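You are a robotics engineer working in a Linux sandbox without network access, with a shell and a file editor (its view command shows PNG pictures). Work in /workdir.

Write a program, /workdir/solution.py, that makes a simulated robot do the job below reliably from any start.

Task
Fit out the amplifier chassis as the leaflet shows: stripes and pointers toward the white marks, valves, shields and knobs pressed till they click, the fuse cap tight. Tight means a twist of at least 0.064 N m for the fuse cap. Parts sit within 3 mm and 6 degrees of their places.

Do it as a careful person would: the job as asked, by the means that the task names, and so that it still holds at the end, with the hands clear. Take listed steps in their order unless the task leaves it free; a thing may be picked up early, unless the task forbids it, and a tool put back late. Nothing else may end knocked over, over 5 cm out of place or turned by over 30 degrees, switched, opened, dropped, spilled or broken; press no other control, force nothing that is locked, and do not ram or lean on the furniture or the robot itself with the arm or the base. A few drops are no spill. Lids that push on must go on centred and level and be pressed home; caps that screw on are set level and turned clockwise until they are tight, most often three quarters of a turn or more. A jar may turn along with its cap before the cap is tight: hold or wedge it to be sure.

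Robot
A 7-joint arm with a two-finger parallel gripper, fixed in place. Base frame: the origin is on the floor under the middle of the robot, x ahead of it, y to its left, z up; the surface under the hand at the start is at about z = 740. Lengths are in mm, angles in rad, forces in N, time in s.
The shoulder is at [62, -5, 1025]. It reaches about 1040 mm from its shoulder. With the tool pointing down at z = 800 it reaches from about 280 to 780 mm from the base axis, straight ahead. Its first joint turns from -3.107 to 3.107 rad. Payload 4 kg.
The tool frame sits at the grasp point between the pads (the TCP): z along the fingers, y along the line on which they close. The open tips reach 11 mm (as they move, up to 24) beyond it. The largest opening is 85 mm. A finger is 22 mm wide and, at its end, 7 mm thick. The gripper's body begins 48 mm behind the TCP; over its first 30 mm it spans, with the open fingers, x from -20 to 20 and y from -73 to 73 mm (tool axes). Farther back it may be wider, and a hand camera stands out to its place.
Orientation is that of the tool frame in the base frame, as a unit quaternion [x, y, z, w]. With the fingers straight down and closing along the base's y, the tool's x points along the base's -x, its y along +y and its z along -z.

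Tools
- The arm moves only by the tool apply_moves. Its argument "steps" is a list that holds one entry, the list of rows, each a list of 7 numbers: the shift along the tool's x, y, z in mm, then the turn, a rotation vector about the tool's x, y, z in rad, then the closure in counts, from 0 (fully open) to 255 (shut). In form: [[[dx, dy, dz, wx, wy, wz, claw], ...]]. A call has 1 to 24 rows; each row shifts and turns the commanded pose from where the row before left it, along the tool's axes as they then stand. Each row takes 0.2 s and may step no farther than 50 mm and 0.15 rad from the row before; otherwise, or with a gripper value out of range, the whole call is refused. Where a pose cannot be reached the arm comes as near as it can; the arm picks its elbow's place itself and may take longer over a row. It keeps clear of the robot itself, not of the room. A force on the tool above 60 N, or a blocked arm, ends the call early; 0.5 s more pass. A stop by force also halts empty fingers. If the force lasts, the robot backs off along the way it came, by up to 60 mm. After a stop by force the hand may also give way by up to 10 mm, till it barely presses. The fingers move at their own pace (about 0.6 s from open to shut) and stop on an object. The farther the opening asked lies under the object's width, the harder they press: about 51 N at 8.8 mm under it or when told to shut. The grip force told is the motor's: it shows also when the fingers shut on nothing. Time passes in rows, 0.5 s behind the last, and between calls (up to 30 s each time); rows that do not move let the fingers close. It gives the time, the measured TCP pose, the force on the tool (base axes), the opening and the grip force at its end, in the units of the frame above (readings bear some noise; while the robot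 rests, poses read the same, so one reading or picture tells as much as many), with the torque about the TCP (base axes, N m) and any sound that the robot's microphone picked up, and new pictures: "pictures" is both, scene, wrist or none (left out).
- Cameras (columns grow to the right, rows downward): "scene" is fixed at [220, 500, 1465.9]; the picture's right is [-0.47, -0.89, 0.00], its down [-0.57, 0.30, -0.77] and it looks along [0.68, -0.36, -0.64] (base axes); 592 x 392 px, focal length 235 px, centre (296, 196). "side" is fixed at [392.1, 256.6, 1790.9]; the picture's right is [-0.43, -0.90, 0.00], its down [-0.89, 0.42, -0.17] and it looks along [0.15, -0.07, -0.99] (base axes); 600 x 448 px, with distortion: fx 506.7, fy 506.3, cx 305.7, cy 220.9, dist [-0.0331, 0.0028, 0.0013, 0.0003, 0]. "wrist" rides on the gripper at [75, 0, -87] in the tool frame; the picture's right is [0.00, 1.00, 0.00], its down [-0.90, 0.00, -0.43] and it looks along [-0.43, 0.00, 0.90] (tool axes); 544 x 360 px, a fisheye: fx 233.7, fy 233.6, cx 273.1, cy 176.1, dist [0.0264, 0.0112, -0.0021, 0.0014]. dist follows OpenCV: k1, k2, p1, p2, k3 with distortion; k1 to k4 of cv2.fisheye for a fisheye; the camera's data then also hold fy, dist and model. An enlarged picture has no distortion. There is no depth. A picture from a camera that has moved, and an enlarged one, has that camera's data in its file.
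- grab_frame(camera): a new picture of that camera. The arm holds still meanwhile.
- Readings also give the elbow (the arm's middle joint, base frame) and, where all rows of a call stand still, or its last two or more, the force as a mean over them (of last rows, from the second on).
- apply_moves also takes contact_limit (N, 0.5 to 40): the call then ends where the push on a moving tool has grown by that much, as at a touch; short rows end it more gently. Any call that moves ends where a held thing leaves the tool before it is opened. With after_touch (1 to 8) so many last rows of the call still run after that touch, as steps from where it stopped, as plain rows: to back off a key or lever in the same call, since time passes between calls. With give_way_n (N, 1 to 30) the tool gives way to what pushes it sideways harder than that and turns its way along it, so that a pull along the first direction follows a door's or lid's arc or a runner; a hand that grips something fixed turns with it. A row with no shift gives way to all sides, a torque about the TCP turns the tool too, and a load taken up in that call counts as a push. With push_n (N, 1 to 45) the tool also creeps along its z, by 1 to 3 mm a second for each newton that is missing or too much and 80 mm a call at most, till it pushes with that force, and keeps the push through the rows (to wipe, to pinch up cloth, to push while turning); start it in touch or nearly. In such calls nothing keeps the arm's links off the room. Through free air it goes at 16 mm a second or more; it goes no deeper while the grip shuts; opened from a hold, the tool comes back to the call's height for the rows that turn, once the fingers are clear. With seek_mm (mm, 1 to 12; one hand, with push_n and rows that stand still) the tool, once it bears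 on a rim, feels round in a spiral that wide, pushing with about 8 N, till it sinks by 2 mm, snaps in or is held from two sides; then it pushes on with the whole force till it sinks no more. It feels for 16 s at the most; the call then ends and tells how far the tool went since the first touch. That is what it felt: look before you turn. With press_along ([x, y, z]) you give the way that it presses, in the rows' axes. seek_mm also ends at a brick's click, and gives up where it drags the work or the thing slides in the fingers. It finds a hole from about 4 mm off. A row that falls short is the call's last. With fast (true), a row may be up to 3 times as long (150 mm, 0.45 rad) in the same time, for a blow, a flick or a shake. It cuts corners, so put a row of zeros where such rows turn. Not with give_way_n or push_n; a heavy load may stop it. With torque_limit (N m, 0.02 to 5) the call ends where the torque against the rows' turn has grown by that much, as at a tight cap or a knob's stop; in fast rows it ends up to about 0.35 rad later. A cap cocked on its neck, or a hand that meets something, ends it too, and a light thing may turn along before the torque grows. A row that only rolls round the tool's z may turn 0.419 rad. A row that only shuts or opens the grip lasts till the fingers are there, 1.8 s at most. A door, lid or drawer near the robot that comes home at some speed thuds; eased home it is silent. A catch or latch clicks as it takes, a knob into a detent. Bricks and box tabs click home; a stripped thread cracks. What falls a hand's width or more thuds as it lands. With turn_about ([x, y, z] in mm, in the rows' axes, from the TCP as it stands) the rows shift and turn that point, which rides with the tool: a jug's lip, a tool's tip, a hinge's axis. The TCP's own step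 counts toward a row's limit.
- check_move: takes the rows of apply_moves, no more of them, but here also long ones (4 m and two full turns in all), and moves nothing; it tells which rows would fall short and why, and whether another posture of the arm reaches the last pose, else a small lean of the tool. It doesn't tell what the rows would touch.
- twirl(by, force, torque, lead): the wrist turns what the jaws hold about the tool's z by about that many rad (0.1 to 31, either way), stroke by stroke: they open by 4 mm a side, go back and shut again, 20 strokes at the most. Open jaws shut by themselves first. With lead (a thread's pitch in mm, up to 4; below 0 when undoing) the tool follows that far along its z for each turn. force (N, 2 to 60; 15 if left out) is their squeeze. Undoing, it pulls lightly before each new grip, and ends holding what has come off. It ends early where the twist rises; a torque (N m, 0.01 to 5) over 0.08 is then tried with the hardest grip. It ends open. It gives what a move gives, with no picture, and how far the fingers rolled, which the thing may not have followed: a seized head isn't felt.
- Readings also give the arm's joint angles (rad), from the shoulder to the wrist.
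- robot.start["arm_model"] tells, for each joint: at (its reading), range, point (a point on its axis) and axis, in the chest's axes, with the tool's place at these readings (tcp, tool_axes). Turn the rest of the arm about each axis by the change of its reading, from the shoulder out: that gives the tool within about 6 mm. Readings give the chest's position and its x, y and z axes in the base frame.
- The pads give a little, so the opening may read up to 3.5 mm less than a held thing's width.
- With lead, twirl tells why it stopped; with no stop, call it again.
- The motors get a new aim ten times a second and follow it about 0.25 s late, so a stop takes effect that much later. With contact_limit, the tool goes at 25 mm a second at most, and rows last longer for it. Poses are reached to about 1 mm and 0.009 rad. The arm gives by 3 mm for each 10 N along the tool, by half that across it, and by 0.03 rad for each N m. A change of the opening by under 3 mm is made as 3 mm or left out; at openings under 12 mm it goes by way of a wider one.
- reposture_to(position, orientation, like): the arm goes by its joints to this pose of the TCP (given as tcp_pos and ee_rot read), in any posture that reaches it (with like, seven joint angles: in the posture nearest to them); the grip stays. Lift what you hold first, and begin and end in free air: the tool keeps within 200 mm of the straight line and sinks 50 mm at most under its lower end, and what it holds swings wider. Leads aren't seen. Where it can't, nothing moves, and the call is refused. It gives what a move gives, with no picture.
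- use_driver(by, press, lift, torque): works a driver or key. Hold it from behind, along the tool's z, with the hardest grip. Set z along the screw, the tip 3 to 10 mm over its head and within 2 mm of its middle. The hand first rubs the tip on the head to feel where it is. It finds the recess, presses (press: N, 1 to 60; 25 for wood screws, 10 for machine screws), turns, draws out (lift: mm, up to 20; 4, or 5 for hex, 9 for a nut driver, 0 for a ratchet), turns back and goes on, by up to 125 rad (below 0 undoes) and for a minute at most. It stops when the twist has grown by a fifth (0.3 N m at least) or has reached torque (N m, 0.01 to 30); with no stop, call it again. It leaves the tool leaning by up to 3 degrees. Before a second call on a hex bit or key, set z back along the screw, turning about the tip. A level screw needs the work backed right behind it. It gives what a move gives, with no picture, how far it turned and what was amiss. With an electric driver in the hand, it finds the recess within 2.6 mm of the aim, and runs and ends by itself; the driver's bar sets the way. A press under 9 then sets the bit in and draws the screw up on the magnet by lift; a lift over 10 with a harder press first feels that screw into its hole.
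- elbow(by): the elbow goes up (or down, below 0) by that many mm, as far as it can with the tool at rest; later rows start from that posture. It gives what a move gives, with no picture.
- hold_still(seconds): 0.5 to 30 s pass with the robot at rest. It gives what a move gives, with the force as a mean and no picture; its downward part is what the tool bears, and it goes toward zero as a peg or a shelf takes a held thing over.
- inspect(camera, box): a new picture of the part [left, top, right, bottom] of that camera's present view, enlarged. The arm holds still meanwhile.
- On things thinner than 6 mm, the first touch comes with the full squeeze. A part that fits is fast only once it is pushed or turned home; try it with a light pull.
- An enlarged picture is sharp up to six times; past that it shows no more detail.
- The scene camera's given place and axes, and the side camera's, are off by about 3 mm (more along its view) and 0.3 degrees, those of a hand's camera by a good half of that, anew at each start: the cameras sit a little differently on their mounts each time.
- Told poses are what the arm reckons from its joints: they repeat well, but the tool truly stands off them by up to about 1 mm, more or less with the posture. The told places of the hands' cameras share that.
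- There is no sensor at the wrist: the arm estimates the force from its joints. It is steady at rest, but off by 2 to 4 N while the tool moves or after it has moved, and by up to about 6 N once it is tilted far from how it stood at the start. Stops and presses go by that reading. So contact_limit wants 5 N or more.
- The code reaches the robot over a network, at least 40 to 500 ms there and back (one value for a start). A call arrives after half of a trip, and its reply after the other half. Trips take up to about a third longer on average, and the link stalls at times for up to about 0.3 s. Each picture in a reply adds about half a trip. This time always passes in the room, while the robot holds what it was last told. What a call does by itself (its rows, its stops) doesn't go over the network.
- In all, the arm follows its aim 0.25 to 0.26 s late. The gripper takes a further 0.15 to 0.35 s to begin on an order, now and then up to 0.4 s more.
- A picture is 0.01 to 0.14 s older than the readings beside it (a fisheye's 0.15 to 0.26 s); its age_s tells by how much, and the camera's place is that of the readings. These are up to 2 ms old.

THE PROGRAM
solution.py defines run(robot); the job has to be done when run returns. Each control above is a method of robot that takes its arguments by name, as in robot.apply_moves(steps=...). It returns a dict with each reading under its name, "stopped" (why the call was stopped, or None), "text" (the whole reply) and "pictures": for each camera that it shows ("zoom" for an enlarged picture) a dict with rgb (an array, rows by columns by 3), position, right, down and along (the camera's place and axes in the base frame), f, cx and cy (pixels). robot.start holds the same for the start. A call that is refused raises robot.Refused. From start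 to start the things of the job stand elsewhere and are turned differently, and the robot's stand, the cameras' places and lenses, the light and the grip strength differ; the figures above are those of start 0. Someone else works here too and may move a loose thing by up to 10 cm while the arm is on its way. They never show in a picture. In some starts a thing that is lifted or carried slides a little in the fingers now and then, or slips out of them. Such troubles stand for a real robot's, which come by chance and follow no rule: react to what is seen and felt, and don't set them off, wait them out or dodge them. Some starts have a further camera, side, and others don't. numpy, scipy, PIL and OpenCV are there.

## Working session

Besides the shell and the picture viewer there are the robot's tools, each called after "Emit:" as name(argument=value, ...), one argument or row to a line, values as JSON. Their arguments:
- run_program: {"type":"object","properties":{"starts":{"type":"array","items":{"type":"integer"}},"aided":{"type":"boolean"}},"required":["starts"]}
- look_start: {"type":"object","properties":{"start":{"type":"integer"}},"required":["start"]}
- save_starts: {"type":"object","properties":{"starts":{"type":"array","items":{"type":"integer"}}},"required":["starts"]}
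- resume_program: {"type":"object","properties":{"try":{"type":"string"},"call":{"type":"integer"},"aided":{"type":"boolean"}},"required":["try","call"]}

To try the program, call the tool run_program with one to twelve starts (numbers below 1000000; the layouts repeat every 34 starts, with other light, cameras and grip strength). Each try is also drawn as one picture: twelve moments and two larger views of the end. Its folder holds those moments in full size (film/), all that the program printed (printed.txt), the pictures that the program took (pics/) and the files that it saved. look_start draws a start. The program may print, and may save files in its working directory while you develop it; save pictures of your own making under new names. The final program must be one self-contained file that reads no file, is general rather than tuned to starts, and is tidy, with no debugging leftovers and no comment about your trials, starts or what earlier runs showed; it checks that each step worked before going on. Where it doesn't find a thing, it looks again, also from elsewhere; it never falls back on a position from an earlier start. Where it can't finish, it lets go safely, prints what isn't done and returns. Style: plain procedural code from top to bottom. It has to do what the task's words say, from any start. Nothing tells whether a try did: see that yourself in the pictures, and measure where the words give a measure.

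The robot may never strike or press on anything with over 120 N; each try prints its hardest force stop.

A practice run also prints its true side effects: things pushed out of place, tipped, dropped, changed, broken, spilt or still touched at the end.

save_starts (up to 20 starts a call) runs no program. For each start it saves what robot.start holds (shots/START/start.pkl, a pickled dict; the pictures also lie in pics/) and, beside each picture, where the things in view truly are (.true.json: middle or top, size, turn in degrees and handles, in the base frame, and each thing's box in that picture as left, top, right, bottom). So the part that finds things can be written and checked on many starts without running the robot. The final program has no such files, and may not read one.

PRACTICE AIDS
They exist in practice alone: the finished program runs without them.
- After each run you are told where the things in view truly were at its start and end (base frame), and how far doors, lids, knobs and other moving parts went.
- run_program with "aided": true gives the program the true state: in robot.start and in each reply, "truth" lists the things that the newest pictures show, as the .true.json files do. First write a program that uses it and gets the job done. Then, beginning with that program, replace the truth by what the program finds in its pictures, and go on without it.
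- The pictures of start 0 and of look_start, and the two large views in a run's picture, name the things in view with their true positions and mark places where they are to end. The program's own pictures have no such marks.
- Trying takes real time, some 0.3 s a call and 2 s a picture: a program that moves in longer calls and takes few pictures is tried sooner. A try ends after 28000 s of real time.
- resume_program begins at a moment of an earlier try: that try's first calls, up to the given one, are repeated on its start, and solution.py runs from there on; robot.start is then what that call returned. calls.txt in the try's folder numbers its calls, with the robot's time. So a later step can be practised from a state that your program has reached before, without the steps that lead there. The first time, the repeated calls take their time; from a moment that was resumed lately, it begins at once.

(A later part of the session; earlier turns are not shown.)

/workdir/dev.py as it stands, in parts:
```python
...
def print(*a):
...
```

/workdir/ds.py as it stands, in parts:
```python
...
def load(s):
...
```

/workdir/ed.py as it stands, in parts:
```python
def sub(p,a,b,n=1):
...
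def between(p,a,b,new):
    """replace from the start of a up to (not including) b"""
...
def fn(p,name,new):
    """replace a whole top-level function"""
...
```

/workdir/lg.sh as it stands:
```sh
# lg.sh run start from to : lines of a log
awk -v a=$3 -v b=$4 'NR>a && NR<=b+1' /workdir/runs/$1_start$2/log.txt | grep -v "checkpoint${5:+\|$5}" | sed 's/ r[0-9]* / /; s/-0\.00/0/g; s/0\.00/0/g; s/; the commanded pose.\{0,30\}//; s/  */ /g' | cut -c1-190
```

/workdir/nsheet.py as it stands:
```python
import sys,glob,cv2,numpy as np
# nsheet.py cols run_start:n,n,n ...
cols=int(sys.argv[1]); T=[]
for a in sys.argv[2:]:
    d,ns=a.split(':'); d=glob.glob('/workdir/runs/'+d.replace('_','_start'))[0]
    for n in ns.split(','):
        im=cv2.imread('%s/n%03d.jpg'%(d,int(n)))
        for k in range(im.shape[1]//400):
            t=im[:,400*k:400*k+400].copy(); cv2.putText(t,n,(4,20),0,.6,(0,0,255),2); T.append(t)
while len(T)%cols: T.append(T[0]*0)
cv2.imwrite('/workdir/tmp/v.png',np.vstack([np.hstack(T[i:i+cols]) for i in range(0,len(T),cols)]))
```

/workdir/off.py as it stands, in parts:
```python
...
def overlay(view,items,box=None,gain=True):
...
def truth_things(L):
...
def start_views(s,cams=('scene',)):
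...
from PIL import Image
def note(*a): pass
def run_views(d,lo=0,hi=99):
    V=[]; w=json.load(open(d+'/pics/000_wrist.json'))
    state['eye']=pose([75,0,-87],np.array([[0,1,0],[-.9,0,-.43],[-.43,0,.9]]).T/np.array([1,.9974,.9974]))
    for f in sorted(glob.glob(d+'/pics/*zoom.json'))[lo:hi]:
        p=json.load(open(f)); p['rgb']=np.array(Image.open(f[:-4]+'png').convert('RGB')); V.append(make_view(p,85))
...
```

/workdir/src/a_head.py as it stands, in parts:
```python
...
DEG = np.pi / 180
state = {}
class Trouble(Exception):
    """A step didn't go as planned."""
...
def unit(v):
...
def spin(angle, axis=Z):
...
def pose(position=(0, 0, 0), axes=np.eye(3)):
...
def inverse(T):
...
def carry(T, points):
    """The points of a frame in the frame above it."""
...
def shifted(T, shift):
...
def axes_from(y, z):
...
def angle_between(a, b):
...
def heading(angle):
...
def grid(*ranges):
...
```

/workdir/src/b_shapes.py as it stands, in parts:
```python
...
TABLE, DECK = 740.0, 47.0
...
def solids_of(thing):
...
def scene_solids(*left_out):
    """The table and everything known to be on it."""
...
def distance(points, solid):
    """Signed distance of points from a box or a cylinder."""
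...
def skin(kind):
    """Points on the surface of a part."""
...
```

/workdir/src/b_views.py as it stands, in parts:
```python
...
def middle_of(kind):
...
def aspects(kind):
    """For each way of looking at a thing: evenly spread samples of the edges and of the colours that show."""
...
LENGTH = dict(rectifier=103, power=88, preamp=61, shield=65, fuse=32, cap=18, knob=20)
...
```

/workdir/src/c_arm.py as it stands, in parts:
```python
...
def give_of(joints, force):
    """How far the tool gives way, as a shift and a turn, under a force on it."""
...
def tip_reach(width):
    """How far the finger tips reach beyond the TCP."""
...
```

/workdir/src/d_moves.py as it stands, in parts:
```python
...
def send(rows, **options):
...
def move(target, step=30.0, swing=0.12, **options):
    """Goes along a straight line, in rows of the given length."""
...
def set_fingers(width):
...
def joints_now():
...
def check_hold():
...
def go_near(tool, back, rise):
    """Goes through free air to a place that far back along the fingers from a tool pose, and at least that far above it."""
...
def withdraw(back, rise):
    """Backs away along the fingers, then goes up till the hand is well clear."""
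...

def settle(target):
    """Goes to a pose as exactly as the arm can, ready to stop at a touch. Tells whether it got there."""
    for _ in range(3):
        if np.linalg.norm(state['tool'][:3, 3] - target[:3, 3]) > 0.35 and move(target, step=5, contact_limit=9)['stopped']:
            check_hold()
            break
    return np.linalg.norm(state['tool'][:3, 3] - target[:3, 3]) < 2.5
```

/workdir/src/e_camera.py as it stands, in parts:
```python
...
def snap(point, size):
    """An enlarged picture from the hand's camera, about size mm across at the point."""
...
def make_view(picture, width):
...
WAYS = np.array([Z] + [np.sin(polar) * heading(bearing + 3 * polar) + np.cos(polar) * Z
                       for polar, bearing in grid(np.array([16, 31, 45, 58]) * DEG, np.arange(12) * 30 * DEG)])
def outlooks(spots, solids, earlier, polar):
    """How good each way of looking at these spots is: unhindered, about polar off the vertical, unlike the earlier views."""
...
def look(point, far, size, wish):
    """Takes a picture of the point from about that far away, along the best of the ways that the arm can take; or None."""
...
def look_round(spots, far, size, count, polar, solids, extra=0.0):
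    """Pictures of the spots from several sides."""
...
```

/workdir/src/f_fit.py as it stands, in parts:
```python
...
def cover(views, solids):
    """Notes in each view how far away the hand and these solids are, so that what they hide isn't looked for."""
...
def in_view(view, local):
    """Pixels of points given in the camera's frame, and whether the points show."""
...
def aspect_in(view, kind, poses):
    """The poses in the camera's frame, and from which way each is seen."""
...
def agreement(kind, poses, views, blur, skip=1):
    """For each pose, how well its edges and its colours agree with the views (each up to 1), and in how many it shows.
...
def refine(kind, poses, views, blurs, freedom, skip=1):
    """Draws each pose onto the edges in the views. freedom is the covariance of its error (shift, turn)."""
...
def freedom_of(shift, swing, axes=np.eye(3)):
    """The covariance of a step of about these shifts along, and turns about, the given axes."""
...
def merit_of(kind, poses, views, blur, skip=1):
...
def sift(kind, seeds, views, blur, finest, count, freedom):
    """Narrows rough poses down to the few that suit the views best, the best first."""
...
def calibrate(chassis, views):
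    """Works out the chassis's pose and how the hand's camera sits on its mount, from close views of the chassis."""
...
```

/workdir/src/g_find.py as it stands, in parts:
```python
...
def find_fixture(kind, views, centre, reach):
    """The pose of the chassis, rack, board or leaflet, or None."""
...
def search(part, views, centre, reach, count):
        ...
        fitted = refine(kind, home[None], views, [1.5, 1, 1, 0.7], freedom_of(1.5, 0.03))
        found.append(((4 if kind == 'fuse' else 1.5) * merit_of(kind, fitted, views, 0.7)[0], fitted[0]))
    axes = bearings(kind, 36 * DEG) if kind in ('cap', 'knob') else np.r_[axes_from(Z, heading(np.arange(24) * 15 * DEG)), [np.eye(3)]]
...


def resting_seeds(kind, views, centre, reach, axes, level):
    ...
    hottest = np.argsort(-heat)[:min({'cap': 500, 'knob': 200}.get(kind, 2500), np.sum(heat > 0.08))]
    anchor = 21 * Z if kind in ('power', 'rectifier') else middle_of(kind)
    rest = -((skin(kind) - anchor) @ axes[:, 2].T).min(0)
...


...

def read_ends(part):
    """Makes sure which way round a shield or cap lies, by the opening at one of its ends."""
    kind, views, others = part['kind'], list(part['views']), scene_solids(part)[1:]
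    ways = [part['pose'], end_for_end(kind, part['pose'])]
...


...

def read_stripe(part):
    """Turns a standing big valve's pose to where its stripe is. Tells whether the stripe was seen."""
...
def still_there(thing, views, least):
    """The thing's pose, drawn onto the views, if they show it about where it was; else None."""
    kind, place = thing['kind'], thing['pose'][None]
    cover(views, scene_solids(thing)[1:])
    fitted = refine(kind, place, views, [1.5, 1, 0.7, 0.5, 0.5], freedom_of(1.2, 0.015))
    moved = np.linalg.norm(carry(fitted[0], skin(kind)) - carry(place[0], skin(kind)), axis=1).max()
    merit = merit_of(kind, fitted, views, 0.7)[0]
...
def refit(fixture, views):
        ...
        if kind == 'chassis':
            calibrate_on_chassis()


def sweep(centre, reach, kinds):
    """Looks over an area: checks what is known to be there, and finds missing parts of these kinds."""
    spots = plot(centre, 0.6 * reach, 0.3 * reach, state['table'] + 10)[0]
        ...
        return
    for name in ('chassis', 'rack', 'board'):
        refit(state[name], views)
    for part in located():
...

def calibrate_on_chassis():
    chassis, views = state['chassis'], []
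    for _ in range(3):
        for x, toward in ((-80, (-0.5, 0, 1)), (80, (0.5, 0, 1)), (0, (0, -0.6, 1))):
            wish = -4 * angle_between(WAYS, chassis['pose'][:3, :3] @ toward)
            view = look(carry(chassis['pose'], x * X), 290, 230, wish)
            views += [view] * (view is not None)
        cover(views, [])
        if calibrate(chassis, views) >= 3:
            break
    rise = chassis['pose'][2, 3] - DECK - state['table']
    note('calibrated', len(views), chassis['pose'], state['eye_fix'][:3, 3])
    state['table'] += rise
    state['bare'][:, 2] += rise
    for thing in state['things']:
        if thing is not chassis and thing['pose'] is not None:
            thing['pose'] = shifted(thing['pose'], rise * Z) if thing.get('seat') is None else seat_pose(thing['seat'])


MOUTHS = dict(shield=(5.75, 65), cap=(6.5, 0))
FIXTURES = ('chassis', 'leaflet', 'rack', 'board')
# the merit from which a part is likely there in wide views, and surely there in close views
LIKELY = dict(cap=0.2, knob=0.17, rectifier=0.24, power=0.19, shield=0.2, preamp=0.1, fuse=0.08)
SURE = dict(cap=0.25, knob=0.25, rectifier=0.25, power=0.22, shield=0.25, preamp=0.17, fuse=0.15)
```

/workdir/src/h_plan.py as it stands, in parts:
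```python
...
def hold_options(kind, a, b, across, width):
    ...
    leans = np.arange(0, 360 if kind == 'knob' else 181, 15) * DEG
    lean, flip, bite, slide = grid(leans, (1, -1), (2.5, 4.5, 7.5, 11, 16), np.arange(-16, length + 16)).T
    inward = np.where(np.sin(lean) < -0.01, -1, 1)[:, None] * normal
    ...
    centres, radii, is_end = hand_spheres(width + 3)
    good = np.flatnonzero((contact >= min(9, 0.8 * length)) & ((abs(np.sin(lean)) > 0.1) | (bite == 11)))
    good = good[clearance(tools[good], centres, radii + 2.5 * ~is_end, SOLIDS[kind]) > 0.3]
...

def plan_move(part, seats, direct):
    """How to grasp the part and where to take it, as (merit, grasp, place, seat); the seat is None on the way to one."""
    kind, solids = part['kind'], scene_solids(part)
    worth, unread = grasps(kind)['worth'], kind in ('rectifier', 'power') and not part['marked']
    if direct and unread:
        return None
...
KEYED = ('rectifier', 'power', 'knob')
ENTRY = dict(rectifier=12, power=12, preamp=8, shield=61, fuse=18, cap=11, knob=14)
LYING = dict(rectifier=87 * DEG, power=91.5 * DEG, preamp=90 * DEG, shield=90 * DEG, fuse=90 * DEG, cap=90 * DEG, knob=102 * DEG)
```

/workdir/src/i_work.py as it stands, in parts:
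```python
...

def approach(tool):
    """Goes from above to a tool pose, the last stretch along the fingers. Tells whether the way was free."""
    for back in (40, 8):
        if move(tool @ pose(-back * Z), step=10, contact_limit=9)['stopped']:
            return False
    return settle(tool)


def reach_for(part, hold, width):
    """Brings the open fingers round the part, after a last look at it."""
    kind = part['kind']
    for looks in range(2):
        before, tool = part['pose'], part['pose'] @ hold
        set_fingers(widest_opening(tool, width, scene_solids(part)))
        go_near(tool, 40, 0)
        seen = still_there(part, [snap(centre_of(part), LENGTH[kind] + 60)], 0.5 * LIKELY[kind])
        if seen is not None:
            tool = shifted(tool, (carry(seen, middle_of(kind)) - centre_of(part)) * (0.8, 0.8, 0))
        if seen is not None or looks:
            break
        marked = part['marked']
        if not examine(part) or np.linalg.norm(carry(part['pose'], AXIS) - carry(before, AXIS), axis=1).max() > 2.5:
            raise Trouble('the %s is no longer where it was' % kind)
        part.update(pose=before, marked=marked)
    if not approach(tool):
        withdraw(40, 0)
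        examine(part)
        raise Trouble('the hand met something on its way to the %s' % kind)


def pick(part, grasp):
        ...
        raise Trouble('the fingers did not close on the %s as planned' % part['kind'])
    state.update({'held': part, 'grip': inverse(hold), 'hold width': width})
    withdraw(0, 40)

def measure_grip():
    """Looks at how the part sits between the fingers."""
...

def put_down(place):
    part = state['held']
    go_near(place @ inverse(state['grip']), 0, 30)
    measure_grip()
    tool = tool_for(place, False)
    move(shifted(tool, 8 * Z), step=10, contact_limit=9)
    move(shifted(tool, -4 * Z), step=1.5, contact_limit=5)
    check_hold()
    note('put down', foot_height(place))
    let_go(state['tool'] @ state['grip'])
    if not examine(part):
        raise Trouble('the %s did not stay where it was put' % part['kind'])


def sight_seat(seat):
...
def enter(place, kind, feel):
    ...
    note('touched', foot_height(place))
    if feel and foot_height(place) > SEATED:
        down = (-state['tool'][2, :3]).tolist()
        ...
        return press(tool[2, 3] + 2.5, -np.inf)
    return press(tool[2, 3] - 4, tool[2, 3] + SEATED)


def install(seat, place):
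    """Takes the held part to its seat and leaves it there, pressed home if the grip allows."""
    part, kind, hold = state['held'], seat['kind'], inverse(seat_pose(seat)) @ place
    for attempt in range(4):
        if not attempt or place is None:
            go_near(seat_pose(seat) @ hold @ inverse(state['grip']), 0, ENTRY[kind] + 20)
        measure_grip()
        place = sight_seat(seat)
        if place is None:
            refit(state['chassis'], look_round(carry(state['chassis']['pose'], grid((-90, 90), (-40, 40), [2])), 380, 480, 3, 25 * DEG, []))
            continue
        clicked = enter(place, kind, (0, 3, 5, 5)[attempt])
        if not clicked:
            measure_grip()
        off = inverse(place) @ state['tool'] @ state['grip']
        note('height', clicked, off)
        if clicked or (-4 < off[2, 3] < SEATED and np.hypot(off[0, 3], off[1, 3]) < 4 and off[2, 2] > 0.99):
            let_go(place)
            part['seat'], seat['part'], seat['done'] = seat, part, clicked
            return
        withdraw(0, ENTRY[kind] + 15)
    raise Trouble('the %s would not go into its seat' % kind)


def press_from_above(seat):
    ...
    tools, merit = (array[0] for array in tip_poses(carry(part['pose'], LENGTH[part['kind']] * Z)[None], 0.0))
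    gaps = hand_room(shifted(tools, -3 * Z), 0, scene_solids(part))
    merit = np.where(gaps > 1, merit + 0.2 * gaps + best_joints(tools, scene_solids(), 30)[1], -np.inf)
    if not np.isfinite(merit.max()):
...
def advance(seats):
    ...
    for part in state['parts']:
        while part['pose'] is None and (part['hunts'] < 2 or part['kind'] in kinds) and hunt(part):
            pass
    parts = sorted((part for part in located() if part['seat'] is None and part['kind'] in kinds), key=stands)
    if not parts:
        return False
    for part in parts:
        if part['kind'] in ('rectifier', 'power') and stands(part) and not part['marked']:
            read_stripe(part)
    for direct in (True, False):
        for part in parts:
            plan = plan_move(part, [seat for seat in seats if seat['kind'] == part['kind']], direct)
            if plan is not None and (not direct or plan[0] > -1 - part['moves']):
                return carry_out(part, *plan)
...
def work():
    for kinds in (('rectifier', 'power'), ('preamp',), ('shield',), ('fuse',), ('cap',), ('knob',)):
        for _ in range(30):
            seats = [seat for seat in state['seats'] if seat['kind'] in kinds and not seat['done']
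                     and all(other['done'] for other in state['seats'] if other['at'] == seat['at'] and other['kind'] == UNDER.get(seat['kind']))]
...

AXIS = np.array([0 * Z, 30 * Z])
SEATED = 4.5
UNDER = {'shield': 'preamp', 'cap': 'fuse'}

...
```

```bash
cd /workdir; export OMP_NUM_THREADS=1 OPENBLAS_NUM_THREADS=1; cat > t15.py <<'E'
exec(open('off.py').read())
for s in range(34):
    V,L=start_views(s); th=truth_things(L); out=[]
    for (k,c),t in L['truth'].items():
        if k=='fuse': out.append('fuse %s z%.0f'%(carry(inverse(th['board']['pose']),np.array(c))[:2].round(0),c[2]))
    h=carry(th['chassis']['pose'],[143,-35,0]); print(s,out,'holder r %.0f'%np.hypot(h[0]-62,h[1]+5),end=' | ')
E
python3 t15.py; echo; sh lg.sh 019 112 246 270 xx | cut -c1-150;  sh lg.sh 019 112 300 314 xx | cut -c1-150
```

```text
0 [] holder r 558 | 
#246 c757 t2054 lean 45 [ 0.1 -0.4 -4.4] [-1.0, 2.2, 32.6] 
#247 c758 t2056 lean 52 [ 0.1 -0.4 -4.5] [-1.5, 2.9, 37.6] 
#248 c759 t2057 lean 59 [ 0.2 -0.3 -4.6] [-2.1, 3.3, 42.7] 
#249 c761 t2058 grip shield [0.49 0.42] <0.1 -0.8 -0.4 z(0 0.01 1.00) yaw-0.0> <472.7 -509.6 788.7 z(0.01 0 1.00) yaw52.7>
#250 c761 t2058 height False <-0.8 -0.8 2.4 z(0.01 0.01 1.00) yaw75.2>
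#252 c773 t2090 examine shield 0.40 <474.4 -509.2 786.3 z(0 -0.01 1.00) yaw-24.1>
#253 c773 t2090 ends 0.55 [0.89 0.95 0.85 0. 0. 0. ] [ 0.8 0.62 0.63 -0. -0. -0. ]
Trying again: the shield did not go home.
#256 c774 t2093 plan shield 1.26 7,4 <0.0 0.0 55.9 z(0 0 -1.00) yaw-165.0> -80,-35
#257 c779 t2110 still there shield 0.69 0.92 <474.1 -508.8 785.9 z(0.01 0 1.00) yaw-24.1>
#258 c785 t2119 gripped shield 27.30 27.40
#259 c788 t2129 grip shield [0.65 0.56] <-0.6 0.8 0.3 z(0.01 0 1.00) yaw0.0> <422.4 -487.4 876.6 z(-0.01 0.01 1.00) yaw112.5>
#260 c789 t2129 chassis [0.62] [0.44] [ 0.54 -0.34 -0.01] <509.4 -486.2 786.6 z(0 0 1.00) yaw-22.3>
#261 c794 t2139 touched 6.80
#262 c795 t2140 lean 10 [0. 0.2 0. ] [-2.1, 0.0, 7.3] 
#263 c796 t2142 lean 17 [ 0.3 0.5 -0.2] [-2.0, 0.9, 12.6] 
#264 c797 t2143 lean 24 [ 0.3 0.7 -0.2] [-1.6, 1.1, 16.7] 
#265 c799 t2144 grip shield [0.63 0.51] <-0.3 0.2 0.2 z(0.01 0 1.00) yaw-0.0> <422.8 -487.7 792.9 z(-0.01 0.01 1.00) yaw112.6>
#266 c799 t2144 height False <-0.1 -0.4 6.7 z(-0.01 0.01 1.00) yaw134.8>
#267 c801 t2147 grip shield [0.7 0.57] <-0.1 0.0 0.0 z(0 0 1.00) yaw-0.0> <423.5 -488.4 873.3 z(-0.01 0.01 1.00) yaw112.6>
#268 c802 t2147 chassis [0.61] [0.43] [ 0.34 -0.33 0.01] <509.3 -486.1 786.7 z(0 0 1.00) yaw-22.3>
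#269 c807 t2157 touched 6.67
#270 c808 t2161 sought 0.07 stopped in row 1: it sank and bears again, or is held from two sides
#301 c882 t2308 plan fuse 0.04 3,18 <-4.1 4.1 47.2 z(0.35 -0.35 -0.87) yaw-45.0> 143,-35
#302 c887 t2321 still there fuse 0.13 0.97 <722.7 -294.5 747.2 z(-0.01 -0.02 1.00) yaw-0.3>
#303 c893 t2329 gripped fuse 6.40 6.30
#304 c898 t2337 grip fuse [0.07 0.23] <13.9 -14.3 22.6 z(-0.35 0.35 0.87) yaw4.1> <644.2 -583.0 860.3 z(-0.40 0.30 0.86) yaw11.7>
#305 c899 t2337 chassis [0.21] [0.06] [ 0.73 -0.57 0.01] <509.5 -486.5 786.7 z(0 0 1.00) yaw-22.4>
Trying again: the fuse has shifted too far in the fingers.
#307 c916 t2372 examine fuse 0.05 <562.1 -278.3 759.1 z(-0.34 -0.61 0.72) yaw9.3>
#309 c929 t2405 refit chassis [0.14 0.21] [119.56 -8.29 -1.18]
#310 c947 t2462 calibrated 9 <616.5 -538.8 785.6 z(0 0 1.00) yaw-29.5> [-0.56 1.58 -1.98]
#311 c947 t2462 refit board [0.64] [0.47 1.04 0.11]
#312 c947 t2462 still there knob 0.47 1.44 <668.8 -288.3 746.0 z(-0.36 -0.37 0.86) yaw-41.5>
#313 c947 t2462 candidate fuse 0.24 [ 573.74 -252.83 741.07]
#314 c954 t2484 examine fuse 0.52 <562.1 -243.4 742.7 z(0.75 -0.67 0.01) yaw-130.9>Traceback (most recent call last):
  File "/workdir/t15.py", line 5, in <module>
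    if k=='fuse': out.append('fuse %s z%.0f'%(carry(inverse(th['board']['pose']),np.array(c))[:2].round(0),c[2]))
                                                            ~~^^^^^^^^^
KeyError: 'board'
```

```bash
cd /workdir; for k in rectifier power preamp shield cap knob; do echo -n "$k: "; cat runs/019_*/log.txt runs/017_*/log.txt | grep " examine $k " | awk '{print $7}' | sort -n | tr '\n' ' ' | sed 's/0\./\./g'; echo; done; grep -h " still there" runs/019_*/log.txt runs/017_*/log.txt | awk '{a[$7]=a[$7]" "$8} END{for(k in a) print k, a[k]}' | sed 's/0\./\./g' | cut -c1-500; cat > t15.py <<'E'
exec(open('off.py').read())
for s in range(34):
    V,L=start_views(s); th=truth_things(L); out=[]
    for (k,c),t in L['truth'].items():
        if k=='fuse': out.append('z%.0f'%(c[2]))
    print(s,out,end=' ')
E
python3 t15.py
```

```text
rectifier: .03 .22 .24 .25 .25 .33 .33 .33 .34 .37 .37 .38 .39 .40 .40 .41 .42 .42 .44 .44 .44 .44 .46 .55 
power: .20 .21 .22 .23 .28 .28 .29 .30 .32 .35 .36 .36 .39 .41 .43 .44 .52 .60 .63 
preamp: .05 .06 .08 .09 .10 .10 .10 .20 .20 .22 .22 .23 .24 .27 .27 .28 .29 .31 .33 .36 .36 .43 .45 .48 .51 .51 .52 .54 .54 .65 .66 
shield: .36 .40 .48 .49 .54 .55 .56 .61 .63 .65 .65 .65 .65 .66 .66 .74 
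cap: .41 .65 .71 .71 
knob: .02 .04 .06 .08 .09 .17 .19 .39 .41 .41 .43 .44 .44 .44 .46 .46 .46 .47 .47 .48 .49 .49 .49 .49 .50 .51 .51 .51 .53 .53 .54 .54 .54 .54 .55 .55 .55 .56 .56 .56 .56 .57 .57 .57 .57 .58 .58 .58 .58 .59 .59 .59 .60 .60 .61 .61 .62 .62 .63 .63 .63 .65 .68 
preamp  .37 .32 .34 .30 .25 .27 .29 .24 .25 .26 .64 .69 .53 .49 .68 .72 .56 .66 .54 .47 .16 .18 .36 .46 .33 .53
cap  .52 .46 .60
rectifier  .24 .28 .29 .07 .07 .33 .05 .19 .27 .55 .16
power  .34 .41 .31 .41 .34 .38 .37 .39 .41 .57 .38 .41 .57 .31 .26 .35 .46 .36
shield  .56 .48 .54 .57 .49 .83 .38 .69 .56 .63 .54 .64 .42 .57 .63 .09 .09 .52 .53 .38 .37
knob  .39 .46 .49 .40 .47 .44 .48 .01 .47 .44 .24 .46 .47 .43 .46 .40 .45 .41 .49 .48 .49 .44 .25 .47 .17 .07 .65 .67 .66 .64 .67 .61 .69 .73 .73 .69 .65 .69 .69 .73 .67 .55 .57 .58 .72 .66 .32 .63 .40 .32 .53 .72 .50 .50 .39 .40 .29 .41 .36 .52 .66 .45 .52 .60 .46
fuse  .20 .13 .03 .66 .07
0 [] 1 ['z764'] 2 ['z764'] 3 [] 4 [] 5 [] 6 [] 7 ['z764'] 8 [] 9 [] 10 [] 11 [] 12 [] 13 [] 14 [] 15 [] 16 ['z764'] 17 [] 18 [] 19 [] 20 [] 21 ['z764'] 22 ['z764'] 23 [] 24 [] 25 ['z764'] 26 [] 27 [] 28 ['z764'] 29 [] 30 ['z764'] 31 [] 32 ['z764'] 33 [] 
```

```bash
cd /workdir; cp -r src src_bak_019; cat > p1.py <<'E'
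exec(open('/workdir/ed.py').read())
fn('src/d_moves.py','press','''
def press(floor, entered):
    """Pushes straight down, harder and harder, till something clicks or the tool is at the floor; then eases off.

    The full force is used only below the height at which a part has entered its seat.
    """
    start, aim, force = state['tool'], np.zeros(6), 12
    for _ in range(20):
        before, borne = state['tool'][2, 3], state['reply']['ft_force'][2]
        if 'snap' in state['heard'] or before < floor or borne > (48 if before < entered else 19) or force > 85:
            force = 0
        step = np.r_[0, 0, before - start[2, 3], 0, 0, 0] - give_of(joints_now(), force * Z) - aim
        aim += step
        if send([(step.reshape(2, 3) @ start[:3, :3]).ravel() / 3] * 3)['stopped'] or not force:
            break
        note('lean', force, state['tool'][:3, 3] - start[:3, 3], state['reply']['ft_force'], state['heard'])
        force += 8 * (state['tool'][2, 3] > before - 1.5)
    return 'snap' in state['heard']
''')
fn('src/g_find.py','examine','''
def close_views(part, count):
    place = part['pose']
    return look_round(carry(place, skin(part['kind'])[::3]), 220, LENGTH[part['kind']] + 50, count, 38 * DEG,
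                      scene_solids(part)[1:], 1.5 * abs(WAYS[:, :2] @ place[:2, 2]))


def examine(part):
    """Measures the part's pose from close by. Tells whether it is there."""
    kind, views = part['kind'], []
    for _ in range(3):
        rough = carry(part['pose'], middle_of(kind))
        views = views[-2:] + close_views(part, 3)
        if len(views) < 2:
            break
        cover(views, scene_solids(part)[1:])
        part['pose'], merit = close_fit(part, views)
        note('examine', kind, merit, part['pose'], views)
        if merit > SURE[kind] and np.linalg.norm(centre_of(part) - rough) < 14:
            part['marked'] = kind in STRIPED and stands(part) and read_stripe(part, views)
            if kind in MOUTHS:
                read_ends(part, views)
            return True
        if merit < 0.7 * SURE[kind]:
            break
    lose(part, rough)
    return False
''')
sub('src/g_find.py','''def read_ends(part):''','def read_ends(part, views):')
sub('src/g_find.py','''kind, views, others = part['kind'], list(part['views']), scene_solids(part)[1:]''','''kind, others = part['kind'], scene_solids(part)[1:]''')
fn('src/g_find.py','read_stripe','''
def read_stripe(part, views):
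    """Turns a standing big valve's pose to where its stripe is. Tells whether the stripe was seen."""
    others, out = scene_solids(part)[1:], heading(np.arange(144) * 2.5 * DEG)
    tried = np.zeros(len(out), bool)
    for looks in range(5):
        signs, facing = np.array([stripe_signs(view, part['pose']) for view in views]).transpose(1, 0, 2)
        total = (signs ** 2 * np.maximum(facing, 0) ** 2).sum(0)
        peak = np.argmax(total)
        note('stripe', signs[:, peak], facing[:, peak])
        plain = (signs[:, peak] > 0.85) & (facing[:, peak] > (0.55 if tried[peak] else 0.75))
        if plain.any() or np.sum(signs[:, peak] > 0.8) > 1:
            way = (total * (out @ out[peak] > 0.99)) @ out
            part['pose'] = part['pose'] @ pose(axes=spin(np.arctan2(way[0], -way[1])))
            return True
        if signs[:, peak].max() < 0.6 or tried[peak]:
            seen = ndimage.uniform_filter1d(np.maximum(facing.max(0), 0), 15, mode='wrap') + tried
            peak = np.argmin(seen)
            if seen[peak] > 0.8 or looks == 4:
                break
        tried |= out @ out[peak] > 0.7
        spots = carry(part['pose'], 17 * out[peak] + np.arange(14, 31, 4)[:, None] * Z)
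        wish = outlooks(spots, others, views, 48 * DEG) + 5 * WAYS @ (part['pose'][:3, :3] @ out[peak])
        view = look(centre_of(part), 220, LENGTH[part['kind']] + 50, wish)
        if view is not None:
            cover([view], others)
            views.append(view)
    return False
''')
fn('src/g_find.py','refit','''
def drawn_onto(fixture, views):
    return refine(fixture['kind'], fixture['pose'][None], views, [4, 3, 2, 1.4, 1, 0.7, 0.7], freedom_of((4, 4, 0.1), (0, 0, 0.03)))


def relocate(fixture):
    """Finds a fixture anew that seems to have been shifted."""
    kind, place = fixture['kind'], fixture['pose']
    views = look_round(carry(place, grid((-90, 90), (-60, 60), [22])), 450, 560, 4, 22 * DEG, [])
    cover(views, [])
    if len(views) > 1:
        poses = np.r_[drawn_onto(fixture, views), [find_fixture(kind, views, place[:3, 3], 200)[0]]]
        merit = merit_of(kind, poses, views, 1.5) * (1.2, 1)
        note('relocate', kind, merit, inverse(place) @ poses[np.argmax(merit)], poses[np.argmax(merit)], views)
        if merit.max() > 0.15:
            fixture['pose'] = shifted(poses[np.argmax(merit)], (place - poses[np.argmax(merit)])[2, 3] * Z)
    if kind == 'chassis':
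        calibrate_on_chassis()


def refit(fixture, views):
    """Follows a fixture that may have been shifted, if the views show enough of it."""
    cover(views, scene_solids(fixture)[1:])
    if agreement(fixture['kind'], fixture['pose'][None], views, 1.0)[2][0] > 0.8:
        fitted = drawn_onto(fixture, views)
        merit = merit_of(fixture['kind'], fitted, views, 1.0)[0]
        note('refit', fixture['kind'], merit, inverse(fixture['pose']) @ fitted[0])
        if merit > 0.2:
            fixture['pose'] = fitted[0]
        else:
            relocate(fixture)
''')
sub('src/g_find.py','''    for name in ('chassis', 'rack', 'board'):
        refit(state[name], views)''','''    for name in ('rack', 'board'):
        refit(state[name], views)''')
fn('src/g_find.py','calibrate_on_chassis','''
def calibrate_on_chassis():
    chassis, views = state['chassis'], []
    seated = [part for part in located() if part['seat'] is not None]
    for part in seated:
        part['pose'] = seat_pose(part['seat'])
    for _ in range(3):
        for x, toward in ((-80, (-0.5, 0, 1)), (80, (0.5, 0, 1)), (0, (0, -0.6, 1))):
            wish = -4 * angle_between(WAYS, chassis['pose'][:3, :3] @ toward)
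            view = look(carry(chassis['pose'], x * X), 290, 230, wish)
            views += [view] * (view is not None)
        cover(views, [solid for part in seated for solid in solids_of(part)])
        if calibrate(chassis, views) >= 3:
            break
    rise = chassis['pose'][2, 3] - DECK - state['table']
    note('calibrated', len(views), chassis['pose'], state['eye_fix'][:3, 3])
    state['table'] += rise
    state['bare'][:, 2] += rise
    for thing in state['things']:
        if thing is not chassis and thing['pose'] is not None:
            thing['pose'] = shifted(thing['pose'], rise * Z) if thing.get('seat') is None else seat_pose(thing['seat'])
''')
between('src/g_find.py','LIKELY = dict',None,'''LIKELY = dict(cap=0.2, knob=0.17, rectifier=0.2, power=0.17, shield=0.2, preamp=0.1, fuse=0.13)
SURE = dict(cap=0.28, knob=0.28, rectifier=0.17, power=0.16, shield=0.27, preamp=0.16, fuse=0.32)
''')
sub('src/g_find.py',"MOUTHS = dict(","STRIPED = ('rectifier', 'power')\nMOUTHS = dict(")
sub('src/g_find.py',"kind in ('power', 'rectifier') else middle_of","kind in STRIPED else middle_of")
sub('src/g_find.py',"found.append(((4 if kind == 'fuse' else 1.5)","found.append(((6 if kind == 'fuse' else 1.5)")
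# grasps
sub('src/h_plan.py',"(2.5, 4.5, 7.5, 11, 16), np.arange","(1.8 if kind == 'fuse' else 2.5, 4.5, 7.5, 11, 16), np.arange")
sub('src/h_plan.py',"(contact >= min(9, 0.8 * length))","(contact >= min(9, 0.8 * length, 0.5 * width))")
fn('src/h_plan.py','grasps','''
def side_view(kind, grips):
    """How far off its axis the hand's camera sees a part that is held like this."""
    rays = carry(inverse(grips), state['eye'][:3, 3]) - 0.3 * LENGTH[kind] * Z
    return np.arccos(abs(unit(rays)[..., 2]))


def grasps(kind):
    """All the grasps of a kind of part, in rows that differ by a roll about its axis: tool poses, holds, widths and worth."""
    if kind not in state['grasps']:
        options = [hold_options(kind, *hold[:4]) for hold in HOLDS[kind]]
        tools = pose(axes=ROLLS[:1 if kind == 'knob' else None, None]) @ np.concatenate([T for T, _ in options])
        hold = np.concatenate([np.full(len(T), i) for i, (T, _) in enumerate(options)])
        width, liking = np.array([entry[3:] for entry in HOLDS[kind]])[hold].T
        blind = (LENGTH[kind] > 30) * np.clip((42 * DEG - side_view(kind, inverse(tools[0]))) / (24 * DEG), 0, 1)
        state['grasps'][kind] = dict(tool=tools, hold=hold, width=width, worth=np.concatenate([f for _, f in options]) + liking - blind)
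    return state['grasps'][kind]
''')
sub('src/h_plan.py',"kind in ('rectifier', 'power') and not part['marked']\n    if direct and unread:","kind in STRIPED and not part['marked']\n    seats = [seat for seat in seats if seat['kind'] == kind and is_open(seat, part)]\n    if direct and (unread or not seats):")
sub('src/h_plan.py','def plan_move(part','''def is_open(seat, part):
    """Whether no other loose part is in the way at the seat."""
    points = carry(seat_pose(seat), skin(seat['kind']))
    return all(distance(points, solid).min() > 1 for other in located() if other is not part and other['seat'] is None
               for solid in solids_of(other))


def plan_move(part''')
sub('src/h_plan.py',"ENTRY = dict(","# the heights of a part's foot at which it meets its seat, and below which it has found its way in\nENTRY = dict(")
sub('src/h_plan.py',"LYING = dict(","ENTERED = dict(rectifier=8, power=8, preamp=5.7, shield=5.7, fuse=8, cap=4.5, knob=9)\nLYING = dict(")
# work
fn('src/i_work.py','approach','''
def approach(tool):
    """Goes from above to a tool pose, the last stretch along the fingers. Tells whether it got there, or all but."""
    if not any(move(tool @ pose(-back * Z), step=10, contact_limit=9)['stopped'] for back in (40, 8)):
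        settle(tool)
    if state['reply']['stopped']:
        note('met', (inverse(tool) @ state['tool'])[:3, 3], state['reply']['ft_force'])
        send([[0, 0, -1.5, 0, 0, 0]])
    return np.linalg.norm(state['tool'][:3, 3] - tool[:3, 3]) < 3
''')
fn('src/d_moves.py','settle','''
def settle(target):
    """Goes to a pose as exactly as the arm can, ready to stop at a touch."""
    for _ in range(3):
        if np.linalg.norm(state['tool'][:3, 3] - target[:3, 3]) < 0.35 or move(target, step=5, contact_limit=9)['stopped']:
            break
    check_hold()
''')
fn('src/i_work.py','reach_for','''
def reach_for(part, hold, width):
    """Brings the open fingers round the part, after a last look at it. Gives the part's pose in the tool's frame."""
    kind, tool = part['kind'], part['pose'] @ hold
    for looks in range(2):
        set_fingers(widest_opening(tool, width, scene_solids(part)))
        go_near(tool, 40, 0)
        seen = still_there(part, [snap(centre_of(part), LENGTH[kind] + 60)], 0.5 * LIKELY[kind])
        if seen is not None:
            tool = shifted(tool, (carry(seen, middle_of(kind)) - centre_of(part)) * (0.8, 0.8, 0))
        if seen is not None or looks:
            break
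        if still_there(part, close_views(part, 2), 0.8 * SURE[kind]) is None:
            examine(part)
            raise Trouble('the %s is no longer where it was' % kind)
    if not approach(tool):
        withdraw(40, 0)
        examine(part)
        raise Trouble('the hand met something on its way to the %s' % kind)
    return shifted(inverse(hold), (inverse(state['tool']) @ tool)[:3, 3] * (1, 0, 1))
''')
sub('src/i_work.py',"    reach_for(part, hold, width)\n    opening = state['opening']","    grip, opening = reach_for(part, hold, width), state['opening']")
sub('src/i_work.py',"'grip': inverse(hold),","'grip': grip,")
fn('src/i_work.py','measure_grip','''
def measure_grip(trust):
    """Looks at how the part sits between the fingers. A slip has to suit the picture that many times better than none."""
    kind, place = state['held']['kind'], state['tool'] @ state['grip']
    views = [snap(carry(place, middle_of(kind)), LENGTH[kind] + 40)]
    cover(views, [])
    tool, pads = views[0]['tool'], (tip_reach(state['hold width']) - 8) * Z
    best = refine(kind, (tool @ state['grip'])[None], views, [1.5, 1, 1, 0.7, 0.5, 0.4, 0.4],
                  freedom_of((0.8, 0.4, 0.8), (0.004, 0.012, 0.004), tool[:3, :3]))
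    x, z, swing = grid(np.arange(-12, 13, 3), np.arange(-18, 19, 3), np.arange(-88, 89, 8) * DEG).T
    seeds = tool @ pose(pads + np.c_[x, 0 * x, z], spin(swing, Y)) @ pose(-pads) @ state['grip']
    best = np.r_[best, sift(kind, seeds, views, 1.5, 0.4, 60, freedom_of((2, 0.3, 2), (0.004, 0.06, 0.004), tool[:3, :3]))[:4]]
    grips, merit = inverse(tool) @ best, merit_of(kind, best, views, 0.4)
    slides = carry(inverse(grips), pads) - carry(inverse(state['grip']), pads)
    merit /= 1 + np.sum((slides / (14, 14, 40)) ** 2, 1)
    plain = (merit > 0.2) & ((side_view(kind, grips) > 22 * DEG) | (LENGTH[kind] < 30))
    choice = np.argmax(np.r_[trust * merit[0], (merit * plain)[1:]])
    note('grip', kind, merit[:3], choice, side_view(kind, grips[choice]) / DEG, inverse(state['grip']) @ grips[choice], best[choice], views)
    if plain[choice]:
        state['grip'] = grips[choice]
''')
fn('src/i_work.py','put_down','''
def put_down(place):
    part = state['held']
    go_near(place @ inverse(state['grip']), 0, 30)
    measure_grip(1.4)
    tool = tool_for(place, False)
    move(shifted(tool, 8 * Z), step=10, contact_limit=9)
    move(shifted(tool, -6 * Z), step=1.5, contact_limit=7)
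    check_hold()
    note('put down', foot_height(place), state['reply']['ft_force'])
    let_go(state['tool'] @ state['grip'])
    if not examine(part):
        raise Trouble('the %s did not stay where it was put' % part['kind'])
''')
sub('src/i_work.py',"if feel and foot_height(place) > SEATED:","if feel and foot_height(place) > ENTERED[kind] - 1:")
sub('src/i_work.py',"press(tool[2, 3] - 4, tool[2, 3] + SEATED)","press(tool[2, 3] - 4, tool[2, 3] + ENTERED[kind])")
fn('src/i_work.py','install','''
def install(seat, place):
    """Takes the held part to its seat and leaves it there, pressed home if the grip allows."""
    part, kind, hold = state['held'], seat['kind'], inverse(seat_pose(seat)) @ place
    for attempt in range(3):
        if not attempt or place is None:
            go_near(seat_pose(seat) @ hold @ inverse(state['grip']), 0, ENTRY[kind] + 20)
        measure_grip(1.15 if attempt else 1.4)
        place = sight_seat(seat)
        if place is None:
            relocate(state['chassis'])
            continue
        clicked = enter(place, kind, (0, 3, 5)[attempt])
        if not clicked:
            measure_grip(1.15 if kind not in ('fuse', 'cap') else 1.6)
        off = inverse(place) @ state['tool'] @ state['grip']
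        note('height', clicked, off)
        if clicked or (-8 < off[2, 3] < ENTERED[kind] - 1 and np.hypot(off[0, 3], off[1, 3]) < 2.8 and off[2, 2] > 0.99):
            let_go(place)
            part['seat'], seat['part'], seat['done'] = seat, part, clicked
            return
        withdraw(0, ENTRY[kind] + 15)
    raise Trouble('the %s would not go into its seat' % kind)
''')
sub('src/i_work.py',"    gaps = hand_room(shifted(tools, -3 * Z), 0, scene_solids(part))\n","    gaps = hand_room(shifted(tools, -3 * Z), 0, scene_solids(*[other['part'] for other in state['seats'] if other['at'] == seat['at']]))\n")
sub('src/i_work.py','''    for part in parts:
        if part['kind'] in ('rectifier', 'power') and stands(part) and not part['marked']:
            read_stripe(part)
    for direct in (True, False):
        for part in parts:
            plan = plan_move(part, [seat for seat in seats if seat['kind'] == part['kind']], direct)
''','''    for direct in (True, False):
        for part in parts:
            plan = plan_move(part, seats, direct)
''')
sub('src/i_work.py',"part['kind'] in kinds), key=stands)","part['kind'] in kinds),\n                   key=lambda part: (part['moves'], stands(part)))")
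sub('src/i_work.py',"SEATED = 4.5\n","")
sub('src/i_work.py',"AXIS = np.array([0 * Z, 30 * Z])\n","")
sub('src/g_find.py',"""    kind, place = thing['kind'], thing['pose'][None]
    cover(""","""    kind, place = thing['kind'], thing['pose'][None]
    if not views:
        return None
    cover(""")
E
python3 p1.py; cat > dev.py <<'E'

import pickle,time,os,cProfile,pstats,resource
np.set_printoptions(precision=2,suppress=True,linewidth=200)
LOG=[]; CALLS=[0]; T0=time.time(); _print=print
class DevStop(BaseException): pass
def print(*a):
    LOG.append(' '.join(map(str,a)))
    with open('log.txt','a') as f: f.write(LOG[-1]+'\n')
    if not LOG[-1].startswith(('#','Trying','Not done')): _print(*a)
def fmt(a):
    if isinstance(a,np.ndarray) and a.shape==(4,4): return '<%.1f %.1f %.1f z(%.2f %.2f %.2f) yaw%.1f>'%(*a[:3,3],*a[:3,2],np.arctan2(a[1,0],a[0,0])/DEG)
    if isinstance(a,(float,np.floating)): return '%.2f'%a
    if isinstance(a,tuple): return ','.join(map(str,a))
    return str(a)[:90]
def note(tag,*a):
    n=len(LOG)
    if a and isinstance(a[-1],list) and a[-1] and isinstance(a[-1][0],dict):
        V=a[-1]; a=a[:-1]; kind='chassis' if tag=='chassis' else a[0]; T=a[-1]; ims=[]
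        for v in V:
            im=v['rgb']; im=np.ascontiguousarray((255*np.clip(im/np.percentile(im[::4,::4],99.5),0,1)**.8).astype(np.uint8))
            local,asp=aspect_in(v,kind,T[None]); px,sh=in_view(v,carry(local[0],aspects(kind)[0][asp[0]][:,:3]))
            for p,s in zip(px,sh):
                if abs(p).max()<5000: cv2.circle(im,tuple(int(round(x*8)) for x in p),11,(0,255,255) if s else (255,0,255),-1,cv2.LINE_AA,3)
            ims.append(cv2.resize(im,(400,400),interpolation=cv2.INTER_AREA))
        cv2.imwrite('n%03d.jpg'%n,np.hstack(ims)[:,:,::-1])
        pickle.dump(dict(tag=tag,kind=kind,pose=T,grey=state['grey'],grip=state.get('grip'),views=[{k:(x.astype(np.uint8) if k=='rgb' else x.astype(np.float16) if k=='depth' else x) for k,x in v.items() if k not in('lines','tints','busy')} for v in V]),open('n%03d.pkl'%n,'wb'))
    print('#%d c%d t%.0f r%.0f/%.0f'%(n,CALLS[0],state['reply']['time_s'],time.time()-T0,time.process_time()),tag,*map(fmt,a))
def checkpoint():
    pickle.dump({k:v for k,v in state.items() if k not in('robot','aspects','grasps','reply')},open('cp%03d.pkl'%CALLS[0],'wb'))
    note('checkpoint',resource.getrusage(0).ru_maxrss//1024)
def restore():
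    robot=state['robot']; t0=robot.start['time_s']
    class W:
        Refused=robot.Refused; start=robot.start
        def __getattr__(s,n):
            def f(**k):
                if state['reply']['time_s']>t0+CAP or time.time()-T0>REAL or os.path.exists('/workdir/STOP'): raise DevStop()
                if n!='check_move': CALLS[0]+=1
                try: r=getattr(robot,n)(**k)
                except robot.Refused as e: note('REFUSED',n,str(e)[:90],joints_now(),np.array(k.get('like',[]))); raise
                if r.get('stopped') and not any(w in r['stopped'] for w in('as much as was asked','it sank','twist')): note('STOP',n,r['stopped'],np.array(r['tcp_pos']),np.array(r['ft_force']),np.array(r['joint angles']))
                if r.get('heard') and r['heard']!='snap': note('HEARD',r['heard'])
                return r
            return f
    state['robot']=W()
    if RESUME and t0>0:
        keep=pickle.load(open(RESUME,'rb')); keep.pop('tool'); state.update(keep); CALLS[0]=int(RESUME.split('cp')[-1][:-4])
        return True
    return False
_run=run
def run(robot):
    P=cProfile.Profile()
    try: P.runcall(_run,robot) if PROFILE else _run(robot)
    except DevStop: print('Stopping: dev cap.')
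    if PROFILE: P.dump_stats('prof.out')
    print('open:',' '.join(s['kind'] for s in state['seats'] if not s['done']),'t%.0f'%state['reply']['time_s'])
RESUME=None; CAP=3600; REAL=5400; PROFILE=False; ONLY=None
E
python3 - <<'E'
exec(open('/workdir/ed.py').read())
sub('src/i_work.py',"        for _ in range(30):\n","        if ONLY and kinds[0] not in ONLY: continue\n        for _ in range(30):\n")
sub('src/g_find.py',"        sweep(centre, reach, kinds)\n","        if ONLY and not set(kinds) & set(ONLY): continue\n        sweep(centre, reach, kinds)\n")
sub('src/i_work.py',"        while part['pose'] is None and (part['hunts'] < 2","        if ONLY and part['kind'] not in ONLY: continue\n        while part['pose'] is None and (part['hunts'] < 2")
sub('off.py',"def note(*a): pass","def note(*a): pass\nONLY=None\nstate['eye']=pose([75,0,-87],np.array([[0,1,0],[-.9,0,-.43],[-.43,0,.9]]).T/np.array([1,.9974,.9974]))\ndef resume(d,c):\n    state.update(pickle.load(open(glob.glob('/workdir/runs/%s/cp%03d.pkl'%(d,c))[0],'rb')))")
sub('lg.sh',"s/ r[0-9]* / /;","s/ r[0-9\\/]* / /;")
E
sh mk.sh
ls runs/019_start114/cp11*; grep -c . runs/019_start114/calls.txt; sed -n 1174,1192p runs/019_start114/calls.txt | tr '\n' ';'; ls runs/019_start114/pics | sed -n '1,6p'
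```

```text
runs/019_start114/cp1113.pkl
runs/019_start114/cp1152.pkl
runs/019_start114/cp1174.pkl
2910
1174 2713.6 s inspect;1175 2720.4 s reposture_to;1176 2720.8 s inspect;1177 2729.6 s reposture_to;1178 2730.0 s inspect;1179 2734.4 s reposture_to;1180 2734.8 s inspect;1181 2746.9 s reposture_to;1182 2747.3 s inspect;1183 2752.0 s reposture_to;1184 2756.4 s reposture_to;1185 2756.8 s inspect;1186 2761.3 s reposture_to;1187 2765.4 s reposture_to;1188 2765.8 s inspect;1189 2768.0 s reposture_to;1190 2768.5 s inspect;1191 2770.8 s reposture_to;1192 2778.0 s reposture_to;000_scene.json
000_scene.png
000_side.json
000_side.png
000_wrist.json
000_wrist.png
```

```bash
cd /workdir; export OMP_NUM_THREADS=1 OPENBLAS_NUM_THREADS=1; ls runs/019_start114/pics | wc -l; ls runs/019_start114/pics | sed -n '7,10p;$p'; awk '/inspect/{n++} $1==1176||$1==1182{print $1,n}' runs/019_start114/calls.txt; cat > t16.py <<'E'
exec(open('off.py').read())
for k in LENGTH:
    t=time.time(); g=grasps(k); th=side_view(k,inverse(g['tool'][0]))/DEG
    print(k,g['tool'].shape[1],'%.1fs'%(time.time()-t),'best',[(int(angle_between(-g['tool'][0,i,:3,2],Z)/DEG+.5),int(th[i]),round(g['worth'][i],2),int(g['hold'][i])) for i in np.argsort(-g['worth'])[:60:6]])
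E
python3 t16.py
```

```text
1574
004_zoom.json
004_zoom.png
006_zoom.json
006_zoom.png
998_zoom.png
1176 254
1182 257
rectifier 338 0.1s best [(150, 64, np.float64(2.17), 1), (75, 64, np.float64(2.17), 1), (75, 41, np.float64(2.16), 1), (135, 75, np.float64(2.15), 1), (165, 51, np.float64(1.99), 1), (105, 54, np.float64(1.98), 0), (135, 83, np.float64(1.98), 0), (30, 54, np.float64(1.98), 0), (90, 50, np.float64(1.96), 1), (105, 75, np.float64(1.9), 1)]
power 524 0.1s best [(135, 88, np.float64(2.33), 0), (120, 72, np.float64(2.33), 0), (60, 83, np.float64(2.33), 0), (15, 43, np.float64(2.33), 0), (75, 82, np.float64(2.22), 0), (75, 81, np.float64(2.2), 0), (60, 78, np.float64(2.17), 0), (90, 63, np.float64(2.17), 0), (135, 88, np.float64(2.15), 0), (90, 70, np.float64(2.15), 0)]
preamp 462 0.1s best [(15, 45, np.float64(2.33), 0), (120, 80, np.float64(2.33), 0), (30, 63, np.float64(2.33), 0), (150, 72, np.float64(2.33), 0), (135, 83, np.float64(2.33), 0), (105, 63, np.float64(2.22), 0), (105, 65, np.float64(2.2), 0), (90, 47, np.float64(2.17), 0), (105, 40, np.float64(2.17), 0), (45, 74, np.float64(2.15), 0)]
shield 628 0.1s best [(15, 43, np.float64(2.33), 0), (60, 87, np.float64(2.33), 0), (60, 86, np.float64(2.33), 0), (150, 74, np.float64(2.33), 0), (165, 59, np.float64(2.33), 0), (120, 84, np.float64(2.33), 0), (30, 65, np.float64(2.33), 0), (45, 77, np.float64(2.33), 0), (105, 63, np.float64(2.22), 0), (75, 71, np.float64(2.2), 0)]
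fuse 714 0.1s best [(15, 43, np.float64(1.72), 0), (150, 72, np.float64(1.72), 0), (90, 58, np.float64(1.72), 0), (30, 57, np.float64(1.72), 0), (15, 45, np.float64(1.72), 0), (165, 53, np.float64(1.58), 0), (105, 65, np.float64(1.55), 0), (90, 62, np.float64(1.55), 0), (45, 71, np.float64(1.55), 0), (75, 77, np.float64(1.54), 0)]
cap 360 0.0s best [(0, 35, np.float64(1.98), 0), (60, 21, np.float64(1.98), 0), (165, 22, np.float64(1.98), 0), (75, 36, np.float64(1.98), 0), (105, 39, np.float64(1.98), 0), (90, 52, np.float64(1.98), 0), (150, 68, np.float64(1.98), 0), (30, 65, np.float64(1.98), 0), (75, 38, np.float64(1.79), 0), (75, 71, np.float64(1.79), 0)]
knob 1100 0.5s best [(60, 17, np.float64(2.9), 0), (30, 62, np.float64(2.88), 0), (15, 16, np.float64(2.71), 0), (75, 31, np.float64(2.71), 0), (135, 16, np.float64(2.68), 0), (45, 2, np.float64(2.65), 0), (30, 3, np.float64(2.59), 0), (30, 57, np.float64(2.58), 0), (45, 9, np.float64(2.56), 0), (165, 58, np.float64(2.52), 0)]
```

```bash
cd /workdir; export OMP_NUM_THREADS=1 OPENBLAS_NUM_THREADS=1; cat >> off.py <<'E'
def call_views(d,calls,width=85):
    d=glob.glob('/workdir/runs/'+d)[0]; V=[]
    for c in calls:
        f='%s/pics/%03d_zoom.'%(d,c+1); p=json.load(open(f+'json')); p['rgb']=np.array(Image.open(f+'png').convert('RGB')); V.append(make_view(p,width))
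    return V
def show(V,items,out='tmp/v.png',cols=4,size=400):
    T=[cv2.resize(overlay(v,items),(size,size),interpolation=cv2.INTER_AREA)[:,:,::-1] for v in V]
    while len(T)%cols: T.append(T[0]*0)
    cv2.imwrite(out,np.vstack([np.hstack(T[i:i+cols]) for i in range(0,len(T),cols)]))
E
cat > t17.py <<'E'
exec(open('off.py').read())
resume('019_start114',1174)
V=call_views('019_start114',[1176,1178,1180,1182])
part=[p for p in state['parts'] if p['kind']=='fuse'][0]
cover(V,scene_solids()[1:])
t=time.time(); F=search(part,V,part['hint'],156,5); print(time.time()-t)
for m,T in F: print(round(m,2),carry(inverse(state['chassis']['pose'])@T,[0,0,16]),T[:3,2])
C=state['chassis']['pose']
T=C@pose([143,-10,3.2],axes_from(Z,Y))@pose([0,0,-16])
b=sift('fuse',np.array([shifted(T,[x,y,0])@pose([0,0,16],spin(a,Y))@pose([0,0,-16]) for x in range(-12,13,3) for y in range(-12,13,3) for a in np.arange(-.8,.9,.2)]),V,1.8,.7,40,freedom_of((4,4,.7),(.05,.05,.2)))
print(carry(inverse(C)@b[0],[0,0,16]),agreement('fuse',b[:1],V,.7),plausible(part,b[:1]),merit_of('fuse',b[:1],V,1.8,3))
show(V,[('fuse',b[0])]+[('fuse',T) for m,T in F[:3]])
E
python3 t17.py
```

```text
Traceback (most recent call last):
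  File "/workdir/t17.py", line 3, in <module>
    V=call_views('019_start114',[1176,1178,1180,1182])
  File "<string>", line 60, in call_views
FileNotFoundError: [Errno 2] No such file or directory: '/workdir/runs/019_start114/pics/1179_zoom.json'
```

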